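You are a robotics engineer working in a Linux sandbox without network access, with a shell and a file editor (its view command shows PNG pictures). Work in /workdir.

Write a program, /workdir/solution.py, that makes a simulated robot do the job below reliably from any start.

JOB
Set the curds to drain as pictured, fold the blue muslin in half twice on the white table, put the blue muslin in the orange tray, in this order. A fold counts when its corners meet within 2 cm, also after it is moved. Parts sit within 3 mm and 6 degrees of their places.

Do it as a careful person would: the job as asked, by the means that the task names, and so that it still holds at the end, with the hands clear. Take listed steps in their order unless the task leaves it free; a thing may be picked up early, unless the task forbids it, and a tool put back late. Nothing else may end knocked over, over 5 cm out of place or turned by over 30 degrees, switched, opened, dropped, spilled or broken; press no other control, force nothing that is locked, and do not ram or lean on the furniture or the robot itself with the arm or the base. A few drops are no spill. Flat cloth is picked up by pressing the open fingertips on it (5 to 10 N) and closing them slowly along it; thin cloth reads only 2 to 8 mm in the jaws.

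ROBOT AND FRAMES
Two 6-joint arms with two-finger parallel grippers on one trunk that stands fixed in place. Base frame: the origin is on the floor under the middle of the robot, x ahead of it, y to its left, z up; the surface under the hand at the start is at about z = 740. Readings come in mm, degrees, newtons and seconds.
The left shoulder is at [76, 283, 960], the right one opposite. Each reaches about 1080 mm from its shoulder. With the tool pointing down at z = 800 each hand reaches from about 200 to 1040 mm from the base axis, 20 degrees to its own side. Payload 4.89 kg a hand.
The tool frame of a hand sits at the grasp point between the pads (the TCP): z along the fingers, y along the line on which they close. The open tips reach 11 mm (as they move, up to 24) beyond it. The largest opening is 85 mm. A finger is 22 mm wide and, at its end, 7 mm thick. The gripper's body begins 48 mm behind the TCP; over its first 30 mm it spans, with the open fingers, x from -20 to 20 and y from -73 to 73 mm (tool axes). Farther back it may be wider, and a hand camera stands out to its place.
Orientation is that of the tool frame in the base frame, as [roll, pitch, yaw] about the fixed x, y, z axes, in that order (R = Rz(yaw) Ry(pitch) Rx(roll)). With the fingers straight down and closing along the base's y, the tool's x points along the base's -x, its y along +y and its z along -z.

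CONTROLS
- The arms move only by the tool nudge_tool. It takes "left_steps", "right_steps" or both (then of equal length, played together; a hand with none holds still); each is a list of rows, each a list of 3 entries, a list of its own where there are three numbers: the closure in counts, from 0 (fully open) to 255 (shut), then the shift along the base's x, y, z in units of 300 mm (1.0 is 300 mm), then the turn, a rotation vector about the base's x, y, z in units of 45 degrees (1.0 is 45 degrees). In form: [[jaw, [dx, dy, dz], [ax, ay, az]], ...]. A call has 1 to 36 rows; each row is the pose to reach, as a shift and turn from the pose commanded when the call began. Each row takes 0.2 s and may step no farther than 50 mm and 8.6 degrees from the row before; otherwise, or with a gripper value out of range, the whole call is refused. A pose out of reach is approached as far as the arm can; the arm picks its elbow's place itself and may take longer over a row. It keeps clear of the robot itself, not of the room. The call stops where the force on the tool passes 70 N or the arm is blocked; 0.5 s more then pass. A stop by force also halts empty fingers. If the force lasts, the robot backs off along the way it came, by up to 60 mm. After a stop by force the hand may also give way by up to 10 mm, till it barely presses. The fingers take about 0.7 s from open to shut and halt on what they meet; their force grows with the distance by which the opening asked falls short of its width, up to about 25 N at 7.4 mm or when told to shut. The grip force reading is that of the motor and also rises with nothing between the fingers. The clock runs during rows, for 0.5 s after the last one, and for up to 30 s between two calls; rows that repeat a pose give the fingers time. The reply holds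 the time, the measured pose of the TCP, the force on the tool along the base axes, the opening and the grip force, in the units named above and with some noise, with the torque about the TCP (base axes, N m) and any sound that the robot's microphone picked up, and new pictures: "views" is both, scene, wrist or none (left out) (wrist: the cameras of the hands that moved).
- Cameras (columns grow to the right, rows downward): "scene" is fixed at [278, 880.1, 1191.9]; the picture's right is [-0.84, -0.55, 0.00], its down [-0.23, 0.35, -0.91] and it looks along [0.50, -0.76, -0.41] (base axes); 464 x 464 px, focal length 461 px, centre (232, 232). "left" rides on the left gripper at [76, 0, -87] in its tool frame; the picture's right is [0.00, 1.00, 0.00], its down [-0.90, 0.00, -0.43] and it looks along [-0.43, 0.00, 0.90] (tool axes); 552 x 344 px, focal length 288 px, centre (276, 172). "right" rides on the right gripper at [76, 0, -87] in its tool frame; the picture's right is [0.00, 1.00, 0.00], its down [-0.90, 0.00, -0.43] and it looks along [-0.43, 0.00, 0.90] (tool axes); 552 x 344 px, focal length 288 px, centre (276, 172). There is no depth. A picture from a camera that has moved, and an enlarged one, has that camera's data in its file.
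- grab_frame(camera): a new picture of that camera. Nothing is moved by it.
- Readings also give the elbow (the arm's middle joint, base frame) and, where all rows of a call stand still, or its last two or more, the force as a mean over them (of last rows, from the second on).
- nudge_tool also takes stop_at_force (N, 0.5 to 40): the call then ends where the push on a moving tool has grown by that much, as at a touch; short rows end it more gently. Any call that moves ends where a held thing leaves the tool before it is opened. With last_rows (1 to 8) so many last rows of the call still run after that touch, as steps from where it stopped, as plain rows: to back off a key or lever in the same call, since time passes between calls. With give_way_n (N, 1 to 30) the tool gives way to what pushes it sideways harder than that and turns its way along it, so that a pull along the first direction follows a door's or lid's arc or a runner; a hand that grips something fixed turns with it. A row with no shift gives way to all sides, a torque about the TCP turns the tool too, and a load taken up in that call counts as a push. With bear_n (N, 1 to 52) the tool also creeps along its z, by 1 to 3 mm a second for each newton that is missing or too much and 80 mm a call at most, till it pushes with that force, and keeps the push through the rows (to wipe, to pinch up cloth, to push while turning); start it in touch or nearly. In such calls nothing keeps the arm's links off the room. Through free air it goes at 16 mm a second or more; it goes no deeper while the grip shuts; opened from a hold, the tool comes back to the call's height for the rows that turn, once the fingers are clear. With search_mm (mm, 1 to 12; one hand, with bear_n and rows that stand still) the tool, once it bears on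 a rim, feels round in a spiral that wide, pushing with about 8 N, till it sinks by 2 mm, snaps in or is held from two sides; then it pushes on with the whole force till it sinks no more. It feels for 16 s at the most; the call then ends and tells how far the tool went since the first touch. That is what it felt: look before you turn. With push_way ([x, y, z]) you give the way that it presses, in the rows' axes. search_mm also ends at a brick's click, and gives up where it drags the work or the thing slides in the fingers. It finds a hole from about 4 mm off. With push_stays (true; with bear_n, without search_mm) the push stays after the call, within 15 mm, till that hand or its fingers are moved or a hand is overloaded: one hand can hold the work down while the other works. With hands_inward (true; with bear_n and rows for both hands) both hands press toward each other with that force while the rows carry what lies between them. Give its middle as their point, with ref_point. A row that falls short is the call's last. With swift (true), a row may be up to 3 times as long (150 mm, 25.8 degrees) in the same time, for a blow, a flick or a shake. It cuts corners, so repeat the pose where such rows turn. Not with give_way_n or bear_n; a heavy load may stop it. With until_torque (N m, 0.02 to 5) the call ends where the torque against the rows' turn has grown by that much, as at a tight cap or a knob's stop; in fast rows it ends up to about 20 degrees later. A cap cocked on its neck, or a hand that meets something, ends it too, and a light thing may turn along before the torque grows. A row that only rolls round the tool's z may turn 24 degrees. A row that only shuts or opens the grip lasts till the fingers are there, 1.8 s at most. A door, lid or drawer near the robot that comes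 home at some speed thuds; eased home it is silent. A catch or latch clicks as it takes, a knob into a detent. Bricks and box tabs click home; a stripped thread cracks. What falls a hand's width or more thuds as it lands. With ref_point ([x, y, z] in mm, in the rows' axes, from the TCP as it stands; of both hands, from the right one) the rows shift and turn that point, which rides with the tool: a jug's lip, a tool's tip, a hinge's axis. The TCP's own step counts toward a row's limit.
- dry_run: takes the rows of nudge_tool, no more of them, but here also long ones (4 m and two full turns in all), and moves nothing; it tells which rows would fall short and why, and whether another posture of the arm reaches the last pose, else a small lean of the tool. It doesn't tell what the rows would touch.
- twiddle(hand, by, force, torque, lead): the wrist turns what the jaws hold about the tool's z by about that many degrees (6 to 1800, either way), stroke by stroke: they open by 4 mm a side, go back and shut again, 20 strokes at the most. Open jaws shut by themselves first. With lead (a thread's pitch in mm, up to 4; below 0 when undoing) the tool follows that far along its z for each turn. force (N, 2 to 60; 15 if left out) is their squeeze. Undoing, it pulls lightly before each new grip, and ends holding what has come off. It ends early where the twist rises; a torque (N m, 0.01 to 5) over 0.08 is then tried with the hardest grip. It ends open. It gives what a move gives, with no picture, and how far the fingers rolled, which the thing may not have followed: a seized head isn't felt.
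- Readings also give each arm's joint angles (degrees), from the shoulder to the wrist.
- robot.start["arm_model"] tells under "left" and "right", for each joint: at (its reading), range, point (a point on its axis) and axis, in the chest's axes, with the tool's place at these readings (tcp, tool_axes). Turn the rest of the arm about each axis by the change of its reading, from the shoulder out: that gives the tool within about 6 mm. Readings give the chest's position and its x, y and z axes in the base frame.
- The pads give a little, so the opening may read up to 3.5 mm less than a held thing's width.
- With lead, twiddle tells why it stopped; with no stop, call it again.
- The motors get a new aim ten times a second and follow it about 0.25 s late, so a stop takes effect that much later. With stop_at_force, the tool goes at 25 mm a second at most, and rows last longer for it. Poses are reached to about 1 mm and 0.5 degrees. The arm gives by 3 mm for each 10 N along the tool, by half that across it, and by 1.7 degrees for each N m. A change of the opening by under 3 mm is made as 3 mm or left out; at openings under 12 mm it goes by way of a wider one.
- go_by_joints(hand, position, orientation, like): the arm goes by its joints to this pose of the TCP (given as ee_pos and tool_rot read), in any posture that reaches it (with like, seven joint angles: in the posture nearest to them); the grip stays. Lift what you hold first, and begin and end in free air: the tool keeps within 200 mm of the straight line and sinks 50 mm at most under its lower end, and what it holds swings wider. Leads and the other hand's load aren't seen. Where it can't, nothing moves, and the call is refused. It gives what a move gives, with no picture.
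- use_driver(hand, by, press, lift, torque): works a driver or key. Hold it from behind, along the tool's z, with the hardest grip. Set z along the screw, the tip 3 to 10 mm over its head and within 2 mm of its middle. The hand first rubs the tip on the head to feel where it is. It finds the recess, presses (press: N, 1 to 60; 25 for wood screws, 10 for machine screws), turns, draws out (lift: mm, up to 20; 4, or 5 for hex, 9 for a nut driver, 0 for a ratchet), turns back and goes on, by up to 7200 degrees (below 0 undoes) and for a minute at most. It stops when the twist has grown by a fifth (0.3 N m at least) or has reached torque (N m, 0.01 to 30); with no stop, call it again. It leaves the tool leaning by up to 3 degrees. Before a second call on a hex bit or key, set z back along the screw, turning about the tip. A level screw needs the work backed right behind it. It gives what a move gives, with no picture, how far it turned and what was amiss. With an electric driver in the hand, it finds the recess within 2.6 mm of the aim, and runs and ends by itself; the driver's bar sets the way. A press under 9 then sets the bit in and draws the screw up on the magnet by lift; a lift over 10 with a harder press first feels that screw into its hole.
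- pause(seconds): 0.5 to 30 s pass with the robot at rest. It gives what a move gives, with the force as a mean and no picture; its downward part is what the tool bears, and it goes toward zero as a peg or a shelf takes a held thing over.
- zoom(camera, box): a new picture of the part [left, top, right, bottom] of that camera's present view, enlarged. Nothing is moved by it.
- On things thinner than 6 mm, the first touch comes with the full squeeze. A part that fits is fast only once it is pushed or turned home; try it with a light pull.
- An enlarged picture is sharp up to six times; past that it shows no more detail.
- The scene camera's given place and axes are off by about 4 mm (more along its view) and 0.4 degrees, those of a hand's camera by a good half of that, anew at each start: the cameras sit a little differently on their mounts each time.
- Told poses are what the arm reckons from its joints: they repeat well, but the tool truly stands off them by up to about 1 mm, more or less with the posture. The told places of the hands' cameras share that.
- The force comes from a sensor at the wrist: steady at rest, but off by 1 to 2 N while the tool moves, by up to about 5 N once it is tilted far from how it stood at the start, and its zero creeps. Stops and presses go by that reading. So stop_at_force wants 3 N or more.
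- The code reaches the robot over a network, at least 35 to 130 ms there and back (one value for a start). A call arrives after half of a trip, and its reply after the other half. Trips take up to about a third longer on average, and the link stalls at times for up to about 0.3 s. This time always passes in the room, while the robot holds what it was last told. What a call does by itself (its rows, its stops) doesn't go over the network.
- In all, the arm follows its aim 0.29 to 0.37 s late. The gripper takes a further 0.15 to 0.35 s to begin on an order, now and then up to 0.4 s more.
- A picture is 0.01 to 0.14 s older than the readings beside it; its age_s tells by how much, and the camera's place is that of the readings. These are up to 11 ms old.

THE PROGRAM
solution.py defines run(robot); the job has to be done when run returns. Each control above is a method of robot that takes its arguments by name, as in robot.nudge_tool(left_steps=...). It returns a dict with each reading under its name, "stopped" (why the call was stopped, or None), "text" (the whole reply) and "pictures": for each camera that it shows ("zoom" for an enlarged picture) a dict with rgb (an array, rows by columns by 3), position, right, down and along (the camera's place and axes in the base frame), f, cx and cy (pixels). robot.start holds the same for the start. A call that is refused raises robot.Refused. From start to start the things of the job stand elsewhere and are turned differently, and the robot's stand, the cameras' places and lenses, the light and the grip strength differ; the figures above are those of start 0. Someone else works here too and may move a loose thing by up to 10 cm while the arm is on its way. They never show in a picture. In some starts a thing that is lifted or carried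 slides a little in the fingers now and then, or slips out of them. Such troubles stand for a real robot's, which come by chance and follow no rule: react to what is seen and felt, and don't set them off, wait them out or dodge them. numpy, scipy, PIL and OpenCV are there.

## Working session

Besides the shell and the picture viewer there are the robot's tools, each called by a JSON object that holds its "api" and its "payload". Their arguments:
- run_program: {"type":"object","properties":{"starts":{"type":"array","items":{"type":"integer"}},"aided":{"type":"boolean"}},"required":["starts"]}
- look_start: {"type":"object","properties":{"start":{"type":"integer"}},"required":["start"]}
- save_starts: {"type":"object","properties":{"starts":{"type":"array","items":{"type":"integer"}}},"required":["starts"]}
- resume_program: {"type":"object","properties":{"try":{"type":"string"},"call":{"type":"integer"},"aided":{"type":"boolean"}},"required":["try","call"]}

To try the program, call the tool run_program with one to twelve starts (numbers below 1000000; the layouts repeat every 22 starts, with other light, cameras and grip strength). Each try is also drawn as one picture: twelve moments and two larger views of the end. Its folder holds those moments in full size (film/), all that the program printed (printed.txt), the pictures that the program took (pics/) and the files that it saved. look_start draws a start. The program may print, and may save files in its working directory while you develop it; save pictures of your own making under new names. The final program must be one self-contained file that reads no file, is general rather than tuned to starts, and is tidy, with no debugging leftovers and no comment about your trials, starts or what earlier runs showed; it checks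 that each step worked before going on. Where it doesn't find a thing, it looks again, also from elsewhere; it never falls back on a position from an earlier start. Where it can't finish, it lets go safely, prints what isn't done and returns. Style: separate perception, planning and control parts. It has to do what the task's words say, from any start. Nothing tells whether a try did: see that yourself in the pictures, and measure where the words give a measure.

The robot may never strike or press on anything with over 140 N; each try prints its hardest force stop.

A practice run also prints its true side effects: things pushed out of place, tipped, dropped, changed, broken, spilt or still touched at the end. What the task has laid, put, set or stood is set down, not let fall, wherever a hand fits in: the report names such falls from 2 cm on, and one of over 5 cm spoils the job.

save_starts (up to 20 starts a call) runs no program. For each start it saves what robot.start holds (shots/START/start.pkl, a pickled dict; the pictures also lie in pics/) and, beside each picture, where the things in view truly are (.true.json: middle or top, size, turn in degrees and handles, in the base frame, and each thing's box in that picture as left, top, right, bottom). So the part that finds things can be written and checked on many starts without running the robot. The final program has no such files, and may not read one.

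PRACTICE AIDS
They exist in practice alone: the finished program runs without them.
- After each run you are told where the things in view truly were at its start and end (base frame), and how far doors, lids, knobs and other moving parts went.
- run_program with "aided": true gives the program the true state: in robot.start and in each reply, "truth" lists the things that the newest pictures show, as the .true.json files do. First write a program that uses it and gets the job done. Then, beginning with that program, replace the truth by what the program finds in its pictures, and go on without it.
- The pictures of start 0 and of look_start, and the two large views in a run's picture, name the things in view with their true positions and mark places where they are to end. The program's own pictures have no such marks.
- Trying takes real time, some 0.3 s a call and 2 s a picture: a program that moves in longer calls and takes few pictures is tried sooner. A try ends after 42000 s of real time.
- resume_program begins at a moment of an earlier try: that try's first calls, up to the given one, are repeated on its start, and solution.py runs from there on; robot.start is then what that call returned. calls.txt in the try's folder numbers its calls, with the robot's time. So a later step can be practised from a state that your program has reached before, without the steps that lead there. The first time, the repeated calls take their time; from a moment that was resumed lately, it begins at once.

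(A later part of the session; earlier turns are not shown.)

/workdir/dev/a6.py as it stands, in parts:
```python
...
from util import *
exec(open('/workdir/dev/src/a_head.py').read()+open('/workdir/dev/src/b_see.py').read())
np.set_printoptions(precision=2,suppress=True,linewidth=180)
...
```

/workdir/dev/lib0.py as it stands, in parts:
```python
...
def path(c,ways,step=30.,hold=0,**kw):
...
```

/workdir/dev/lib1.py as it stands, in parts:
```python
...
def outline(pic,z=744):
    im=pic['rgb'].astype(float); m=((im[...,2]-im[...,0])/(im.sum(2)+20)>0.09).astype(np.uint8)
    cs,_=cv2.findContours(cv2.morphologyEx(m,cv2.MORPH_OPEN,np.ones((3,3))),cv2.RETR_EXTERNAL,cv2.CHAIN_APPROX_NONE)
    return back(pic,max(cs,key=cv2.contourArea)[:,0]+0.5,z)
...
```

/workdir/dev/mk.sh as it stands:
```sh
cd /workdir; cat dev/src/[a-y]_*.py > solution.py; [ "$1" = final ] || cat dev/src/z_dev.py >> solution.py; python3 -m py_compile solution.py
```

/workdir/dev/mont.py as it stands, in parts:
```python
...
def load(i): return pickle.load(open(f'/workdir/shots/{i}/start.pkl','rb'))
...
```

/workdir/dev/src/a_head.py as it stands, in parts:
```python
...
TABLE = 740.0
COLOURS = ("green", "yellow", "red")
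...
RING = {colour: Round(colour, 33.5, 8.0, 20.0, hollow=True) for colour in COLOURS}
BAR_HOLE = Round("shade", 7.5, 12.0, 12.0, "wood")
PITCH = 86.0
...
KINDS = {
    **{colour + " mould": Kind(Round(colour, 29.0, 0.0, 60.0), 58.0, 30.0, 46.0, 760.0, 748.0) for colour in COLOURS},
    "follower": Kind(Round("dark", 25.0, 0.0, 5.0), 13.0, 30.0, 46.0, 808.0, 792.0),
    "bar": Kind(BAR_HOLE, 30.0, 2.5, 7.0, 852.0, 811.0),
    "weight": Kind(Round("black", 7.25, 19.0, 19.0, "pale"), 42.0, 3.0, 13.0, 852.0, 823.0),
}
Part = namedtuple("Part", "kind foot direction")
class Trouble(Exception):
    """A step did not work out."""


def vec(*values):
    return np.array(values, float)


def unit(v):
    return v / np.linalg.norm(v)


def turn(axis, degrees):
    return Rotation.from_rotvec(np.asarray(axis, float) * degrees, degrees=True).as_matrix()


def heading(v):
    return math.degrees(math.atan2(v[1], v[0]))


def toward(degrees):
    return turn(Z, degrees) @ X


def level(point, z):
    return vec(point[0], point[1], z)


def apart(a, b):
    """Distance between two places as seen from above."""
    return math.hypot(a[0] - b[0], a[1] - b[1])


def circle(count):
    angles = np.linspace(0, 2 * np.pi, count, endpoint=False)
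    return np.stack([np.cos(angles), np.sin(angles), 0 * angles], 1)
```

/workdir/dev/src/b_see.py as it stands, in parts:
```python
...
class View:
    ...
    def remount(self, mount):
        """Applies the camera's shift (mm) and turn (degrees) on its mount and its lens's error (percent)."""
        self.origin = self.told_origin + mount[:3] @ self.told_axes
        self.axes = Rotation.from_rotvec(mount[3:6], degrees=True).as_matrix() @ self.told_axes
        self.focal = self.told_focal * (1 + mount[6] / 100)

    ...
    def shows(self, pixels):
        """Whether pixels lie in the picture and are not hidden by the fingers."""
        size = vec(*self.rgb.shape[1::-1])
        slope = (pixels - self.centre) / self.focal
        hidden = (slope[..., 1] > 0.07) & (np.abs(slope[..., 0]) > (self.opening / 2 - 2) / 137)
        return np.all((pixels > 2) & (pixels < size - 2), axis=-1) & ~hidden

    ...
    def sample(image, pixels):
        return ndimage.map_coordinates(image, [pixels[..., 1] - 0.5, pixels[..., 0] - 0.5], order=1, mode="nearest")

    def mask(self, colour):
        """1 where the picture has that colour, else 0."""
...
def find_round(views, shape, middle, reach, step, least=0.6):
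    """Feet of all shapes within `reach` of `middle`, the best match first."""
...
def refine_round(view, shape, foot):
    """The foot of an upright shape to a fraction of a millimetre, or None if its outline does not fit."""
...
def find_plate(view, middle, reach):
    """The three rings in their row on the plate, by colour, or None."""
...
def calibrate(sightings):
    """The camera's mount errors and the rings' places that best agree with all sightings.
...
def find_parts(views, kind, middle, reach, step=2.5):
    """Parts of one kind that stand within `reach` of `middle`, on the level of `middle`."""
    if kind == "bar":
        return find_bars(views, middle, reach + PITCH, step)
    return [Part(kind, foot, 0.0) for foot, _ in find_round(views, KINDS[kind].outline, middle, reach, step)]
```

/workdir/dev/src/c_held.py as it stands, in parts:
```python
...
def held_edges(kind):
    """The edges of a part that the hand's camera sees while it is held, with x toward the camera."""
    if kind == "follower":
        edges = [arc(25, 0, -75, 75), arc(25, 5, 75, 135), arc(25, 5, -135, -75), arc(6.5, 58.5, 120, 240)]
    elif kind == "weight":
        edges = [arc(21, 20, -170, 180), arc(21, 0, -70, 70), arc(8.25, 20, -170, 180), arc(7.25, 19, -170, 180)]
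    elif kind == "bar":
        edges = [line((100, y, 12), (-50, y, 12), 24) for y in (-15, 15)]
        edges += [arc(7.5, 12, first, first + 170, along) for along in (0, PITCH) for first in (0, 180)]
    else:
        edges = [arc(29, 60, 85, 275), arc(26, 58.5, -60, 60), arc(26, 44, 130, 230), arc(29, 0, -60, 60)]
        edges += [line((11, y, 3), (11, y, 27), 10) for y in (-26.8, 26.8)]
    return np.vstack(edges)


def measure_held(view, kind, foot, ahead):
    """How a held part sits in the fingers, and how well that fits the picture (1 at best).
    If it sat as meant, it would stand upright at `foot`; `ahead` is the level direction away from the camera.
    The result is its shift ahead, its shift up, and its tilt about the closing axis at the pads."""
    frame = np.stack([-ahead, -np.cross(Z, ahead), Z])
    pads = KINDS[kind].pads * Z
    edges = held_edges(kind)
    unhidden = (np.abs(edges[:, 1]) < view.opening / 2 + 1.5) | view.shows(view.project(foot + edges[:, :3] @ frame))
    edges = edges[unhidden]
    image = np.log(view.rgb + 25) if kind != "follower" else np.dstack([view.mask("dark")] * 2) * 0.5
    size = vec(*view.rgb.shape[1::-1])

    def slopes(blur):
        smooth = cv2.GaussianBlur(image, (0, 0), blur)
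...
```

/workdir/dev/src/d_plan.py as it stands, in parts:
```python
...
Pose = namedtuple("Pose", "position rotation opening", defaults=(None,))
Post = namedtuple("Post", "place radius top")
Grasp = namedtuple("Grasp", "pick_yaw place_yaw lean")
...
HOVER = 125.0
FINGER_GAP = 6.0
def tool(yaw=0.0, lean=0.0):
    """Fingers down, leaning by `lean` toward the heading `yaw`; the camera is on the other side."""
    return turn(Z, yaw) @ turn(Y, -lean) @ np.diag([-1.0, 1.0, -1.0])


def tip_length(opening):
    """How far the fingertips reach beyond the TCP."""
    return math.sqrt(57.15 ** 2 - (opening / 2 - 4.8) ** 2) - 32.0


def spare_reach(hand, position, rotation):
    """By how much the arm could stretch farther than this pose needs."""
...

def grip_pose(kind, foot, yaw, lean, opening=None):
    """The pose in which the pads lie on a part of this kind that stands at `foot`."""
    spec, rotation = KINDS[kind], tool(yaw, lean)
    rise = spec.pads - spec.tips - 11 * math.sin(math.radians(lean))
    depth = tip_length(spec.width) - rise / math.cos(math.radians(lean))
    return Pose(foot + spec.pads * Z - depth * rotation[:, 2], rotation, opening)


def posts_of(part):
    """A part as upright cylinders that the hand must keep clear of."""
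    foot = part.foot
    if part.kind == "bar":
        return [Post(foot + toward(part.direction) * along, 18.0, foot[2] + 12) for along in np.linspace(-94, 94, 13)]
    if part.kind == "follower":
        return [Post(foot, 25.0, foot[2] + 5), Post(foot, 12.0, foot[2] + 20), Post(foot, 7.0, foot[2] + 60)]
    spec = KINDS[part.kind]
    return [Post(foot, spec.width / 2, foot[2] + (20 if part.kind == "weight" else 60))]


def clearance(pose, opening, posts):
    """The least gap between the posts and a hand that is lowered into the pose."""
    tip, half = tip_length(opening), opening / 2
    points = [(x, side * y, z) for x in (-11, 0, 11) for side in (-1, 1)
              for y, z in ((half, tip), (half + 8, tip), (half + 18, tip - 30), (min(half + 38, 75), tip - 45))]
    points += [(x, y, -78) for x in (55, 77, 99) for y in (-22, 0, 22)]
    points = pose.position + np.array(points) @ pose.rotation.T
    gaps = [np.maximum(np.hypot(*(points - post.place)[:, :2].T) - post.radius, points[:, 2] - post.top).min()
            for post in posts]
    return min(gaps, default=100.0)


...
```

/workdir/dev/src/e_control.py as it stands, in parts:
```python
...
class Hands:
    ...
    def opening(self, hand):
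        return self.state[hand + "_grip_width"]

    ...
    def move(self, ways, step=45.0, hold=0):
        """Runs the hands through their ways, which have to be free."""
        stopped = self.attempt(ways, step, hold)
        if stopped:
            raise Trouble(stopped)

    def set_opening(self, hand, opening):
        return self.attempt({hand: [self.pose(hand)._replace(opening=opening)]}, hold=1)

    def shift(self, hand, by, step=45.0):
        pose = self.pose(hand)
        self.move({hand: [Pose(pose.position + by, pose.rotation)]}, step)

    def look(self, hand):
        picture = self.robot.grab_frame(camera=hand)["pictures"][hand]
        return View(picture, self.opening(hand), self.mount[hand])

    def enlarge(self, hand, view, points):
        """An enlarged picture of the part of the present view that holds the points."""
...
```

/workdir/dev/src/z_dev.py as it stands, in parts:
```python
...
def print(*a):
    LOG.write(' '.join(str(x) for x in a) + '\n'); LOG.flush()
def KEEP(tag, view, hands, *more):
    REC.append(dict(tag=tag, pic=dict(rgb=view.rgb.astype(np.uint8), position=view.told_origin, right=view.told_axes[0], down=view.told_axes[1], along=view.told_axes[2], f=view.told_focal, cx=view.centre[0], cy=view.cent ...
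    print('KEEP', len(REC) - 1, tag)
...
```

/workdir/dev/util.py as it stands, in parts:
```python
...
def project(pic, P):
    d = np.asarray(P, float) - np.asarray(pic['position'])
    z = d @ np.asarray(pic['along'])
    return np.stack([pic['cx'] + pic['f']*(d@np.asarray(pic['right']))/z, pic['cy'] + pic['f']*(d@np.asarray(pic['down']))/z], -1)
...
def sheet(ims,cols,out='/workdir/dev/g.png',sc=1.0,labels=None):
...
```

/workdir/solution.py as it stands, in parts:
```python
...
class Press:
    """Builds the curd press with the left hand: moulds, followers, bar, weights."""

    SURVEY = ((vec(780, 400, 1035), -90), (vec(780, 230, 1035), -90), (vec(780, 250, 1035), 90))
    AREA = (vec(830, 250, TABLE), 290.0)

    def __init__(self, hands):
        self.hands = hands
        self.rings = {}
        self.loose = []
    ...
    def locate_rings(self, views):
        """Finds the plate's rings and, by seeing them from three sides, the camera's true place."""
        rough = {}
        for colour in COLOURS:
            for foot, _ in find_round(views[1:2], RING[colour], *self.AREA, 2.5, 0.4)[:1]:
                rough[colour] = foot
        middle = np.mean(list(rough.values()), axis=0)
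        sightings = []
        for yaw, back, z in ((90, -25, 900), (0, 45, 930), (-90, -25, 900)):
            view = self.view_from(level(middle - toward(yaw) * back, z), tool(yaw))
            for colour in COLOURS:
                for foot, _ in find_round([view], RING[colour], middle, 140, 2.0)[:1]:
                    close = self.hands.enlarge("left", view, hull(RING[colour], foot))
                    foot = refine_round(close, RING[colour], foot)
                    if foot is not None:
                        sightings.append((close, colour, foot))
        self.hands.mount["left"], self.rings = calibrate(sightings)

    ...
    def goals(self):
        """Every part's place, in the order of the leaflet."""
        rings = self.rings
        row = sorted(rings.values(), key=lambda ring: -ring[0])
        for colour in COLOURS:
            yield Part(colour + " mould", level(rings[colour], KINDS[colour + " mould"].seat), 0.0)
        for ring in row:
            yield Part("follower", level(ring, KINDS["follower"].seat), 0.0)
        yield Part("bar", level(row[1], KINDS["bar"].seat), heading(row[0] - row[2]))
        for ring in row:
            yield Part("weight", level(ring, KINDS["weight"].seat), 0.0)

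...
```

```bash
cd /workdir; python3 - <<'EOF'
p='/workdir/dev/src/c_held.py'; s=open(p).read()
i=s.index("def measure_held"); j=s.index("    pads = KINDS")
s=s[:i]+'''def measure_held(view, kind, foot, frame):
    """How a held part sits in the fingers, and how well that fits the picture (1 at best).
    If it sat as meant, it would stand at `foot`, with the rows of `frame` as its axes.
    The result is its shift away from the camera, its shift up, and its tilt about the closing axis."""
'''+s[j:]
s+='''def shows_in_place(view, part):
    """Whether the view shows the part sitting at its place in the press."""
    foot, spokes = part.foot, circle(24)
    far = spokes[spokes @ unit(level(foot - view.origin, 0)) > 0.3]
    along = toward(part.direction)
    if part.kind == "follower":
        marks = [("dark", foot + far * 19 + 5 * Z, True), ("dark", foot + spokes * 2.5 + 59 * Z, True)]
    elif part.kind == "weight":
        marks = [("pale", foot + spokes * 16 + 20 * Z, True), ("shade", foot + spokes * 2.5 + 28 * Z, True)]
    elif part.kind == "bar":
        strip = np.array([along * x + np.cross(Z, along) * y for x in (-65, -45, -25, 45, 65) for y in (-11, 11)])
        stems = np.array([along * PITCH * k + Z * z for k in (-1, 0, 1) for z in (25, 32, 39)])
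        marks = [("wood", foot + strip + 12 * Z, True), ("shade", foot + stems, True)]
    else:
        colour = KINDS[part.kind].outline.colour
        marks = [(colour, foot + spokes * 27 + 60 * Z, True), (colour, foot + far * 32.5 + 60 * Z, False)]
    for colour, points, wanted in marks:
        pixels = view.project(points)
        pixels = pixels[view.shows(pixels)]
        if len(pixels) < 3 or np.mean((view.sample(view.mask(colour), pixels) > 0.5) == wanted) < 0.7:
            return False
    return True


'''
open(p,'w').write(s)

p='/workdir/dev/src/d_plan.py'; s=open(p).read()
i=s.index("def grip_pose"); j=s.index("def posts_of")
s=s[:i]+'''def yaw_of(rotation):
    return heading(-rotation[:, 0])


def upright(yaw):
    """The axes, as rows, of a part that stands upright under a hand with this yaw."""
    return turn(Z, yaw + 180).T


class Hold(namedtuple("Hold", "foot frame")):
    """A part's foot and axes in the frame of the tool that holds it."""

    @classmethod
    def meant(cls, kind, lean):
        spec, rotation = KINDS[kind], tool(0, lean)
        rise = spec.pads - spec.tips - 11 * math.sin(math.radians(lean))
        depth = tip_length(spec.width) - rise / math.cos(math.radians(lean))
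        return cls(depth * Z - spec.pads * Z @ rotation, upright(0) @ rotation)

    def slid(self, kind, seat):
        """This hold after the part has moved in the fingers as `measure_held` tells it."""
        pads, tilt = KINDS[kind].pads * Z, turn(Y, -seat[2]).T
        return Hold(self.foot + (pads - pads @ tilt + seat[1] * Z - seat[0] * X) @ self.frame, tilt @ self.frame)

    def pose_for(self, foot, yaw, opening=None):
        """The pose of the hand in which the part stands upright at `foot`."""
        rotation = upright(yaw).T @ self.frame
        return Pose(foot - rotation @ self.foot, rotation, opening)

    def part_at(self, pose):
        return pose.position + pose.rotation @ self.foot, self.frame @ pose.rotation.T


'''+s[j:]
i=s.index("def clearance")
s=s[:i]+'''def hand_points(opening):
    """Points on the outside of the fingers, the knuckles and the camera, in the tool's frame."""
    tip, half = tip_length(opening), opening / 2
    points = [(x, side * y, z) for x in (-11, 0, 11) for side in (-1, 1)
              for y, z in ((half, tip), (half + 8, tip), (half + 18, tip - 30), (min(half + 38, 75), tip - 45))]
    return np.array(points + [(x, y, -78) for x in (55, 77, 99) for y in (-22, 0, 22)], float)


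def gaps_to(points, posts):
    """For each point and post the gap as seen from above, and the point's height over the post's top."""
    places, radii, tops = (np.array(column) for column in zip(*posts))
    return np.linalg.norm(points[..., None, :2] - places[:, :2], axis=-1) - radii, points[..., 2:] - tops


def clearance(pose, opening, posts):
    """The least gap between the posts and a hand that is lowered into the pose."""
    return np.maximum(*gaps_to(pose.position + hand_points(opening) @ pose.rotation.T, posts)).min()


def choose_grasp(part, goal, posts):
    """The hand's yaw for picking and placing and its lean, the same for both, so that the part stays upright."""
    spec = KINDS[part.kind]

    def best_yaw(thing, hold, rise, opening):
        yaws = np.arange(-90, 91, 10.0)
        if part.kind == "bar":
            yaws = [yaw for yaw in thing.direction + 180 * np.arange(-2, 3) if abs(yaw) < 125]
        costs = [(math.inf, 0.0)]
        for yaw in yaws:
            pose = hold.pose_for(thing.foot, yaw)
            if spare_reach("left", pose.position + rise * Z, pose.rotation) > 6:
                costs.append((12 * max(0.0, 8 - clearance(pose, opening, posts)) + 0.1 * abs(yaw), yaw))
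        return min(costs)

    options = []
    for lean in np.arange(0, 37, 3.0):
        hold = Hold.meant(part.kind, lean)
        pick = best_yaw(part, hold, HOVER, spec.width + 2 * FINGER_GAP)
        place = best_yaw(goal, hold, 75.0, spec.width + 8)
        options.append((pick[0] + place[0] + 0.6 * lean, Grasp(pick[1], place[1], lean)))
    total, grasp = min(options)
    if total == math.inf:
        raise Trouble(f"the {part.kind} is out of reach")
    return grasp


def carry_way(kind, hold, start, end, yaws, posts):
    """Poses that carry a part from over `start` to over `end`: low, and around other things rather than over them."""
    spec = KINDS[kind]
    body = np.vstack([circle(12) * (25.0 if kind == "follower" else spec.width / 2), 0 * Z])
    if kind == "bar":
        body = np.array([(x, y, 0) for x in np.linspace(-106, 106, 11) for y in (-15, 15)])
    hand = (hand_points(spec.width) - hold.foot) @ hold.frame.T
    shares = np.linspace(0, 1, 25)
    headings = yaws[0] + (yaws[1] - yaws[0]) * shares
    frames = np.array([upright(yaw) for yaw in headings])

    def lowest(track, points):
        gap, over = gaps_to(level_all(track)[:, None] + points @ frames, posts)
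        return np.where(gap < 7, 12 - over, 0).max(axis=(1, 2))

    tracks = []
    for bow in itertools.product(np.linspace(-120, 120, 7), repeat=2):
        bend = (start + end) / 2 + vec(*bow, 0) * 1.5
        track = np.outer((1 - shares) ** 2, start) + np.outer(2 * shares * (1 - shares), bend) + np.outer(shares ** 2, end)
        strides = np.linalg.norm(np.gradient(track[:, :2], axis=0), axis=1)
        astray = max(0.0, track[:, 0].max() - max(start[0], end[0]), min(start[0], end[0]) - track[:, 0].min())
        under = np.maximum(lowest(track, body) - TABLE, 0)
        tracks.append((strides @ (1 + 6 * (under > 0) + under / 10) + 20 * astray, track, np.cumsum(strides)))
    _, track, distance = min(tracks, key=lambda option: option[0])
    need = np.maximum(lowest(track, np.vstack([body, hand])), TABLE + 18)
    need[0], need[-1] = max(need[0], start[2] + 15), max(need[-1], end[2])
    heights = (need - 2 * np.maximum(np.abs(distance[:, None] - distance) - 14, 0)).max(1)
    heights = np.minimum(np.maximum.accumulate(heights), np.maximum.accumulate(heights[::-1])[::-1])
    return [hold.pose_for(level(point, z), yaw) for point, z, yaw in zip(track, heights, headings)]


'''
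s=s.replace("level_all(track)[:, None]","(track * vec(1, 1, 0))[:, None]")
open(p,'w').write(s)

p='/workdir/dev/src/a_head.py'; s=open(p).read()
s=s.replace('''    """A step did not work out."""
''','''    """The job cannot go on."""


class Mishap(Trouble):
    """A step did not work out, but may be tried again."""
''')
open(p,'w').write(s)
p='/workdir/dev/src/e_control.py'; s=open(p).read()
s=s.replace('''            raise Trouble(stopped)
''','''            raise Mishap(stopped)

    def travel(self, hand, target, safe=920.0):
        """Takes an empty hand to a pose, over everything that stands on the table."""
        here = self.pose(hand)
        low, high = (level(pose.position, max(pose.position[2], safe)) for pose in (here, target))
        halfway = tool((yaw_of(here.rotation) + yaw_of(target.rotation)) / 2)
        way = [here._replace(position=low)] if here.position[2] < safe - 5 else []
        if abs(yaw_of(here.rotation) - yaw_of(target.rotation)) > 120:
            way.append(Pose((low + high) / 2 - 40 * X, halfway))
        if target.position[2] < safe - 5:
            way.append(target._replace(position=high))
        self.move({hand: way + [target]}, hold=1)
''')
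open(p,'w').write(s)
EOF
cat > dev/src/f_press.py <<'EOF'
# ------------------------------------------------------- the job: curd press

def hull(shape, foot):
    rim = foot + circle(8) * (shape.radius + 5)
    return np.vstack([rim + shape.low * Z, rim + shape.high * Z])


class Press:
    """Builds the curd press with the left hand: moulds, followers, bar, weights."""

    VIEWPOINTS = ((vec(780, 400, 1035), -90), (vec(780, 230, 1035), -90), (vec(780, 250, 1035), 90))
    OTHER_VIEWPOINTS = ((vec(780, 60, 1035), 90), (vec(660, 250, 1035), 0), (vec(780, 100, 1035), -90))
    AREA = (vec(830, 250, TABLE), 290.0)

    def __init__(self, hands):
        self.hands = hands
        self.rings = {}
        self.loose = []
        self.placed = []

    def view_from(self, position, rotation):
        self.hands.travel("left", Pose(position, rotation, 85.0), 895.0)
        return self.hands.look("left")

    def survey(self, viewpoints):
        return [self.view_from(position, tool(yaw)) for position, yaw in viewpoints]

    def close_up(self, view, shape, foot):
        """An enlarged view of a shape and the exact place of its foot (None if it does not fit)."""
        close = self.hands.enlarge("left", view, hull(shape, foot))
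        return close, refine_round(close, shape, foot)

    def locate_rings(self, views):
        """Finds the plate's rings and, by seeing them from three sides, the camera's true place."""
        more = (self.view_from(position, tool(yaw)) for position, yaw in self.OTHER_VIEWPOINTS)
        rough = next(filter(None, (find_plate(view, *self.AREA) for view in itertools.chain(views, more))), None)
        if not rough:
            raise Trouble("the plate with the rings was not found")
        middle = np.mean(list(rough.values()), axis=0)
        sightings = []
        for yaw, back, z in ((90, -15, 900), (0, 45, 930), (-90, -15, 900)):
            view = self.view_from(level(middle - toward(yaw) * back, z), tool(yaw))
            for colour in COLOURS:
                for foot, _ in find_round([view], RING[colour], rough[colour], 12, 1.5, 0.3)[:1]:
                    close, foot = self.close_up(view, RING[colour], foot)
                    if foot is not None:
                        sightings.append((close, colour, foot))
        self.hands.mount["left"], self.rings = calibrate(sightings)

    def take_stock(self, views):
        for view in views:
            view.remount(self.hands.mount["left"])
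        self.loose = [part for kind in KINDS for part in find_parts(views, kind, *self.AREA)
                      if all(apart(part.foot, other.foot) > 45 for other in self.placed)]

    def goals(self):
        """Every part's place, in the order of the leaflet."""
        row = sorted(self.rings.values(), key=lambda ring: -ring[0])
        places = [(colour + " mould", self.rings[colour]) for colour in COLOURS]
        places += [("follower", ring) for ring in row] + [("bar", row[1])] + [("weight", ring) for ring in row]
        return [Part(kind, level(ring, KINDS[kind].seat), heading(row[0] - row[2])) for kind, ring in places]

    def posts(self, but):
        plate = [Post(ring, 34.0, TABLE + 20) for ring in self.rings.values()]
        return plate + [post for part in self.loose + self.placed if part is not but for post in posts_of(part)]

    def sharpen(self, view, part):
        """The part with its exact place, or None."""
        if part.kind != "bar":
            foot = self.close_up(view, KINDS[part.kind].outline, part.foot)[1]
            return None if foot is None else part._replace(foot=foot)
        holes = [self.close_up(view, BAR_HOLE, part.foot + toward(part.direction) * PITCH * k)[1] for k in (-1, 0, 1)]
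        if any(hole is None for hole in holes):
            return None
        return Part("bar", holes[1], heading(holes[2] - holes[0]))

    def sight(self, goal):
        """Goes over the loose part that is nearest to the goal and measures it from there."""
        stock = [part for part in self.loose if part.kind == goal.kind]
        if not stock:
            raise Mishap(f"no {goal.kind} is in sight")
        known = min(stock, key=lambda part: apart(part.foot, goal.foot))
        grasp = choose_grasp(known, goal, self.posts(known))
        rise = HOVER + (35 if goal.kind == "bar" else 0)
        view = self.view_from(*Hold.meant(goal.kind, grasp.lean).pose_for(known.foot + rise * Z, grasp.pick_yaw)[:2])
        seen = [part for part in find_parts([view], goal.kind, known.foot, 20, 1.5) if apart(part.foot, known.foot) < 12]
        part = self.sharpen(view, seen[0]) if seen else None
        if part is None:
            raise Mishap(f"the {goal.kind} is not where it was")
        self.loose = [part if other is known else other for other in self.loose]
        return part, choose_grasp(part, goal, self.posts(part)) if goal.kind == "bar" else grasp

    def holds(self, kind):
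        return abs(self.hands.opening("left") - KINDS[kind].width + 0.5) < 3.5

    def seat_in_hand(self, kind, meant):
        """How the part sits in the fingers, as `measure_held` tells it."""
        if not self.holds(kind):
            raise Mishap(f"the {kind} is not in the fingers")
        view = self.hands.look("left")
        foot, frame = meant.part_at(self.hands.pose("left"))
        if kind != "bar":
            view = self.hands.enlarge("left", view, foot + held_edges(kind)[:, :3] * 1.25 @ frame - 10 * frame[2])
        seat, match = measure_held(view, kind, foot, frame)
        KEEP("held " + kind, view, self.hands, foot, frame); print("HELD", kind, seat, round(match, 2))
        return seat if match > 0.25 else None

    def take(self, part, grasp):
        """Grips the part where it stands. Returns what the camera reads for a part that sits as meant."""
        hands, spec, meant = self.hands, KINDS[part.kind], Hold.meant(part.kind, grasp.lean)
        pick = meant.pose_for(part.foot, grasp.pick_yaw, spec.width + 2 * FINGER_GAP)
        hands.move({"left": [pick._replace(position=pick.position + rise * Z) for rise in (70, 35)]})
        if hands.attempt({"left": [pick]}, 5.0, stop_at_force=6) and hands.pose("left").position[2] > pick.position[2] + 4:
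            raise Mishap(f"the fingers met something on their way to the {part.kind}")
        hands.set_opening("left", spec.width - 10)
        seat = self.seat_in_hand(part.kind, meant)
        return seat if seat is not None and np.all(np.abs(seat) < vec(3, 4.5, 3)) else np.zeros(3)

    def lower(self, hold, foot, yaw):
        """Lowers the held part till it rests. Returns how high its foot then is over `foot`."""
        self.hands.attempt({"left": [hold.pose_for(foot - 8 * Z, yaw)]}, 2.2, stop_at_force=8)
        return hold.part_at(self.hands.pose("left"))[0][2] - foot[2]

    def insert(self, goal, grasp, zero):
        """Lowers the held part into its place; where it catches on the rim, feels round for the way in."""
        hands, kind, yaw = self.hands, goal.kind, grasp.place_yaw
        meant, entry = Hold.meant(kind, grasp.lean), KINDS[kind].entry
        hold = meant
        for attempt in range(3):
            seat = self.seat_in_hand(kind, meant)
            if seat is not None:
                seat = seat - zero
                hold = meant.slid(kind, seat * (np.abs(seat) > (vec(1.5, 0, 3) if attempt == 0 else vec(0, 0, 2))))
            hands.move({"left": [hold.pose_for(level(goal.foot, entry + 7), yaw)]}, 20.0, hold=1)
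            height = self.lower(hold, goal.foot, yaw)
            print("DEPTH", kind, round(height, 1))
            if height > 4.5 and attempt > 0 and self.holds(kind):
                hands.attempt({"left": [hands.pose("left")]}, hold=2, bear_n=9, search_mm=5, push_way=[0, 0, -1])
                height = self.lower(hold, level(hold.part_at(hands.pose("left"))[0], goal.foot[2]), yaw)
                print("DEPTH2", kind, round(height, 1))
            if not self.holds(kind):
                raise Mishap(f"the {kind} left the fingers")
            if height <= 4.5:
                return
            hands.shift("left", (entry + 14 - goal.foot[2] - height) * Z, 10.0)
        raise Mishap(f"the {kind} does not go into its place")

    def let_go(self, kind):
        hands = self.hands
        hands.set_opening("left", max(KINDS[kind].width, hands.opening("left")) + 8)
        here = hands.pose("left")
        clear = here.position + 60 * Z
        back = clear + 50 * Z - 25 * toward(yaw_of(here.rotation))
        hands.move({"left": [Pose(clear, here.rotation), Pose(back, here.rotation, 85.0)]}, 35.0, hold=1)

    def put_back(self, part, grasp):
        """Returns a held part to the spot that it was taken from."""
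        hold = Hold.meant(part.kind, grasp.lean)
        foot, yaws = hold.part_at(self.hands.pose("left"))[0], (yaw_of(self.hands.pose("left").rotation), grasp.pick_yaw)
        self.hands.attempt({"left": carry_way(part.kind, hold, foot, part.foot + 22 * Z, yaws, self.posts(part))}, 30.0)
        self.lower(hold, part.foot, grasp.pick_yaw)

    def is_filled(self, goal):
        for yaw, lean in ((0, 12), (-45, 12)):
            view = self.view_from(*Hold.meant(goal.kind, lean).pose_for(goal.foot + 110 * Z - 25 * toward(yaw), yaw)[:2])
            if shows_in_place(view, goal):
                return True
        return False

    def transfer(self, goal):
        """One try at bringing a part to its place."""
        part, grasp = self.sight(goal)
        print("PART", part, grasp)
        try:
            zero = self.take(part, grasp)
            above = level(goal.foot, KINDS[goal.kind].entry + 16)
            way = carry_way(goal.kind, Hold.meant(goal.kind, grasp.lean), part.foot, above, grasp[:2], self.posts(part))
            self.hands.move({"left": way}, 30.0, hold=1)
            self.insert(goal, grasp, zero)
        except Mishap:
            if self.holds(goal.kind):
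                self.put_back(part, grasp)
            raise
        finally:
            self.let_go(goal.kind)
        view = self.hands.look("left"); KEEP("check " + goal.kind, view, self.hands, tuple(goal))
        if not shows_in_place(view, goal):
            raise Mishap(f"the {goal.kind} does not show in its place")
        self.loose = [other for other in self.loose if other is not part]

    def fill(self, goal):
        for attempt in range(6):
            try:
                self.transfer(goal)
                self.placed.append(goal)
                return
            except Mishap as mishap:
                print(f"Trying again: {mishap}")
            filled = self.is_filled(goal)
            if filled:
                self.placed.append(goal)
            self.take_stock(self.survey(self.VIEWPOINTS + (self.OTHER_VIEWPOINTS if attempt > 0 else ())))
            if filled:
                return
        raise Trouble(f"a {goal.kind} could not be put in its place")

    def build(self):
        views = self.survey(self.VIEWPOINTS)
        self.locate_rings(views)
        self.take_stock(views)
        print("RINGS", self.rings, self.hands.mount["left"], len(self.loose))
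        for goal in self.goals():
            self.fill(goal)


EOF
sh dev/mk.sh
cat > dev/a7.py <<'EOF'
import sys; sys.path.insert(0,'/workdir/dev')
from util import *
import time
exec(''.join(open(f).read() for f in sorted(glob.glob('/workdir/dev/src/[a-x]_*.py'))))
np.set_printoptions(precision=1,suppress=True,linewidth=180)
NM={'green curd mould':'green mould','yellow curd mould':'yellow mould','red curd mould':'red mould','stemmed follower':'follower','ring weight':'weight','pressing bar':'bar'}
ims=[]
for s in (0,1,4,13):
    T=json.load(open('/workdir/shots/%d/pics/000_scene.true.json'%s))['things']
    P=Press(None); P.rings={c:vec(759+86*k,105,740) for k,c in enumerate(COLOURS)}
    P.loose=[Part(NM[t['name']],level(t['centre'],740),t['yaw']) for t in T if t['name'] in NM]; line_=''
    im=np.full((500,500,3),255,np.uint8); px=lambda p:(int(p[0]-570),int(500-p[1]))
    for q in P.posts(None): cv2.circle(im,px(q.place),int(q.radius),(150,150,150),1)
    for g in P.goals():
        c=[p for p in P.loose if p.kind==g.kind]
        part=min(c,key=lambda p:apart(p.foot,g.foot)); posts=P.posts(part); G=choose_grasp(part,g,posts); H=Hold.meant(g.kind,G.lean)
        t=time.time(); W=carry_way(g.kind,H,part.foot,level(g.foot,KINDS[g.kind].entry+16),G[:2],posts); F=[H.part_at(w)[0] for w in W]
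        for f in F: h=int(min(255,(f[2]-740)*2)); cv2.circle(im,px(f),2,(h,0,255-h),-1)
        if s==1: print(g.kind,G,round(time.time()-t,2),[int(f[2]-740) for f in F[::2]],min(spare_reach('left',*w[:2]) for w in W).round())
        P.loose=[p for p in P.loose if p is not part]; P.placed.append(g)
    ims.append(im)
sheet(ims,4,sc=0.7)
H=Hold.meant('follower',12); p=H.pose_for(vec(800,100,740),30); print(p.position,np.allclose(p.rotation,tool(30,12)))
EOF
python3 dev/a7.py | sed 's/np.float64//g'
```

```text
green mould Grasp(pick_yaw=(0.0), place_yaw=(0.0), lean=(0.0)) 0.04 [18, 24, 46, 67, 72, 72, 72, 72, 72, 72, 72, 67, 46] 103.0
yellow mould Grasp(pick_yaw=(0.0), place_yaw=(0.0), lean=(3.0)) 0.04 [18, 18, 18, 18, 18, 18, 18, 32, 32, 32, 32, 32, 36] 26.0
red mould Grasp(pick_yaw=(-40.0), place_yaw=(0.0), lean=(6.0)) 0.04 [18, 18, 18, 18, 18, 20, 20, 32, 32, 32, 32, 32, 36] 19.0
follower Grasp(pick_yaw=(0.0), place_yaw=(0.0), lean=(9.0)) 0.04 [18, 18, 18, 18, 26, 61, 80, 80, 80, 80, 84, 84, 84] 24.0
follower Grasp(pick_yaw=(0.0), place_yaw=(0.0), lean=(0.0)) 0.04 [18, 18, 18, 18, 18, 19, 49, 78, 80, 80, 80, 82, 84] 64.0
follower Grasp(pick_yaw=(0.0), place_yaw=(0.0), lean=(0.0)) 0.03 [18, 18, 18, 18, 26, 61, 80, 80, 80, 80, 83, 84, 84] 143.0
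bar Grasp(pick_yaw=(88.0), place_yaw=(0.0), lean=(0.0)) 0.03 [18, 18, 18, 18, 32, 32, 32, 32, 32, 40, 80, 124, 128] 61.0
weight Grasp(pick_yaw=(0.0), place_yaw=(0.0), lean=(9.0)) 0.03 [18, 18, 18, 18, 18, 59, 93, 121, 124, 124, 128, 128, 128] 21.0
weight Grasp(pick_yaw=(0.0), place_yaw=(0.0), lean=(0.0)) 0.03 [18, 18, 18, 18, 18, 59, 94, 121, 124, 124, 128, 128, 128] 61.0
weight Grasp(pick_yaw=(0.0), place_yaw=(0.0), lean=(0.0)) 0.03 [18, 18, 18, 18, 18, 34, 76, 114, 124, 124, 128, 128, 128] 139.0
[798.   98.8 796.9] True
```

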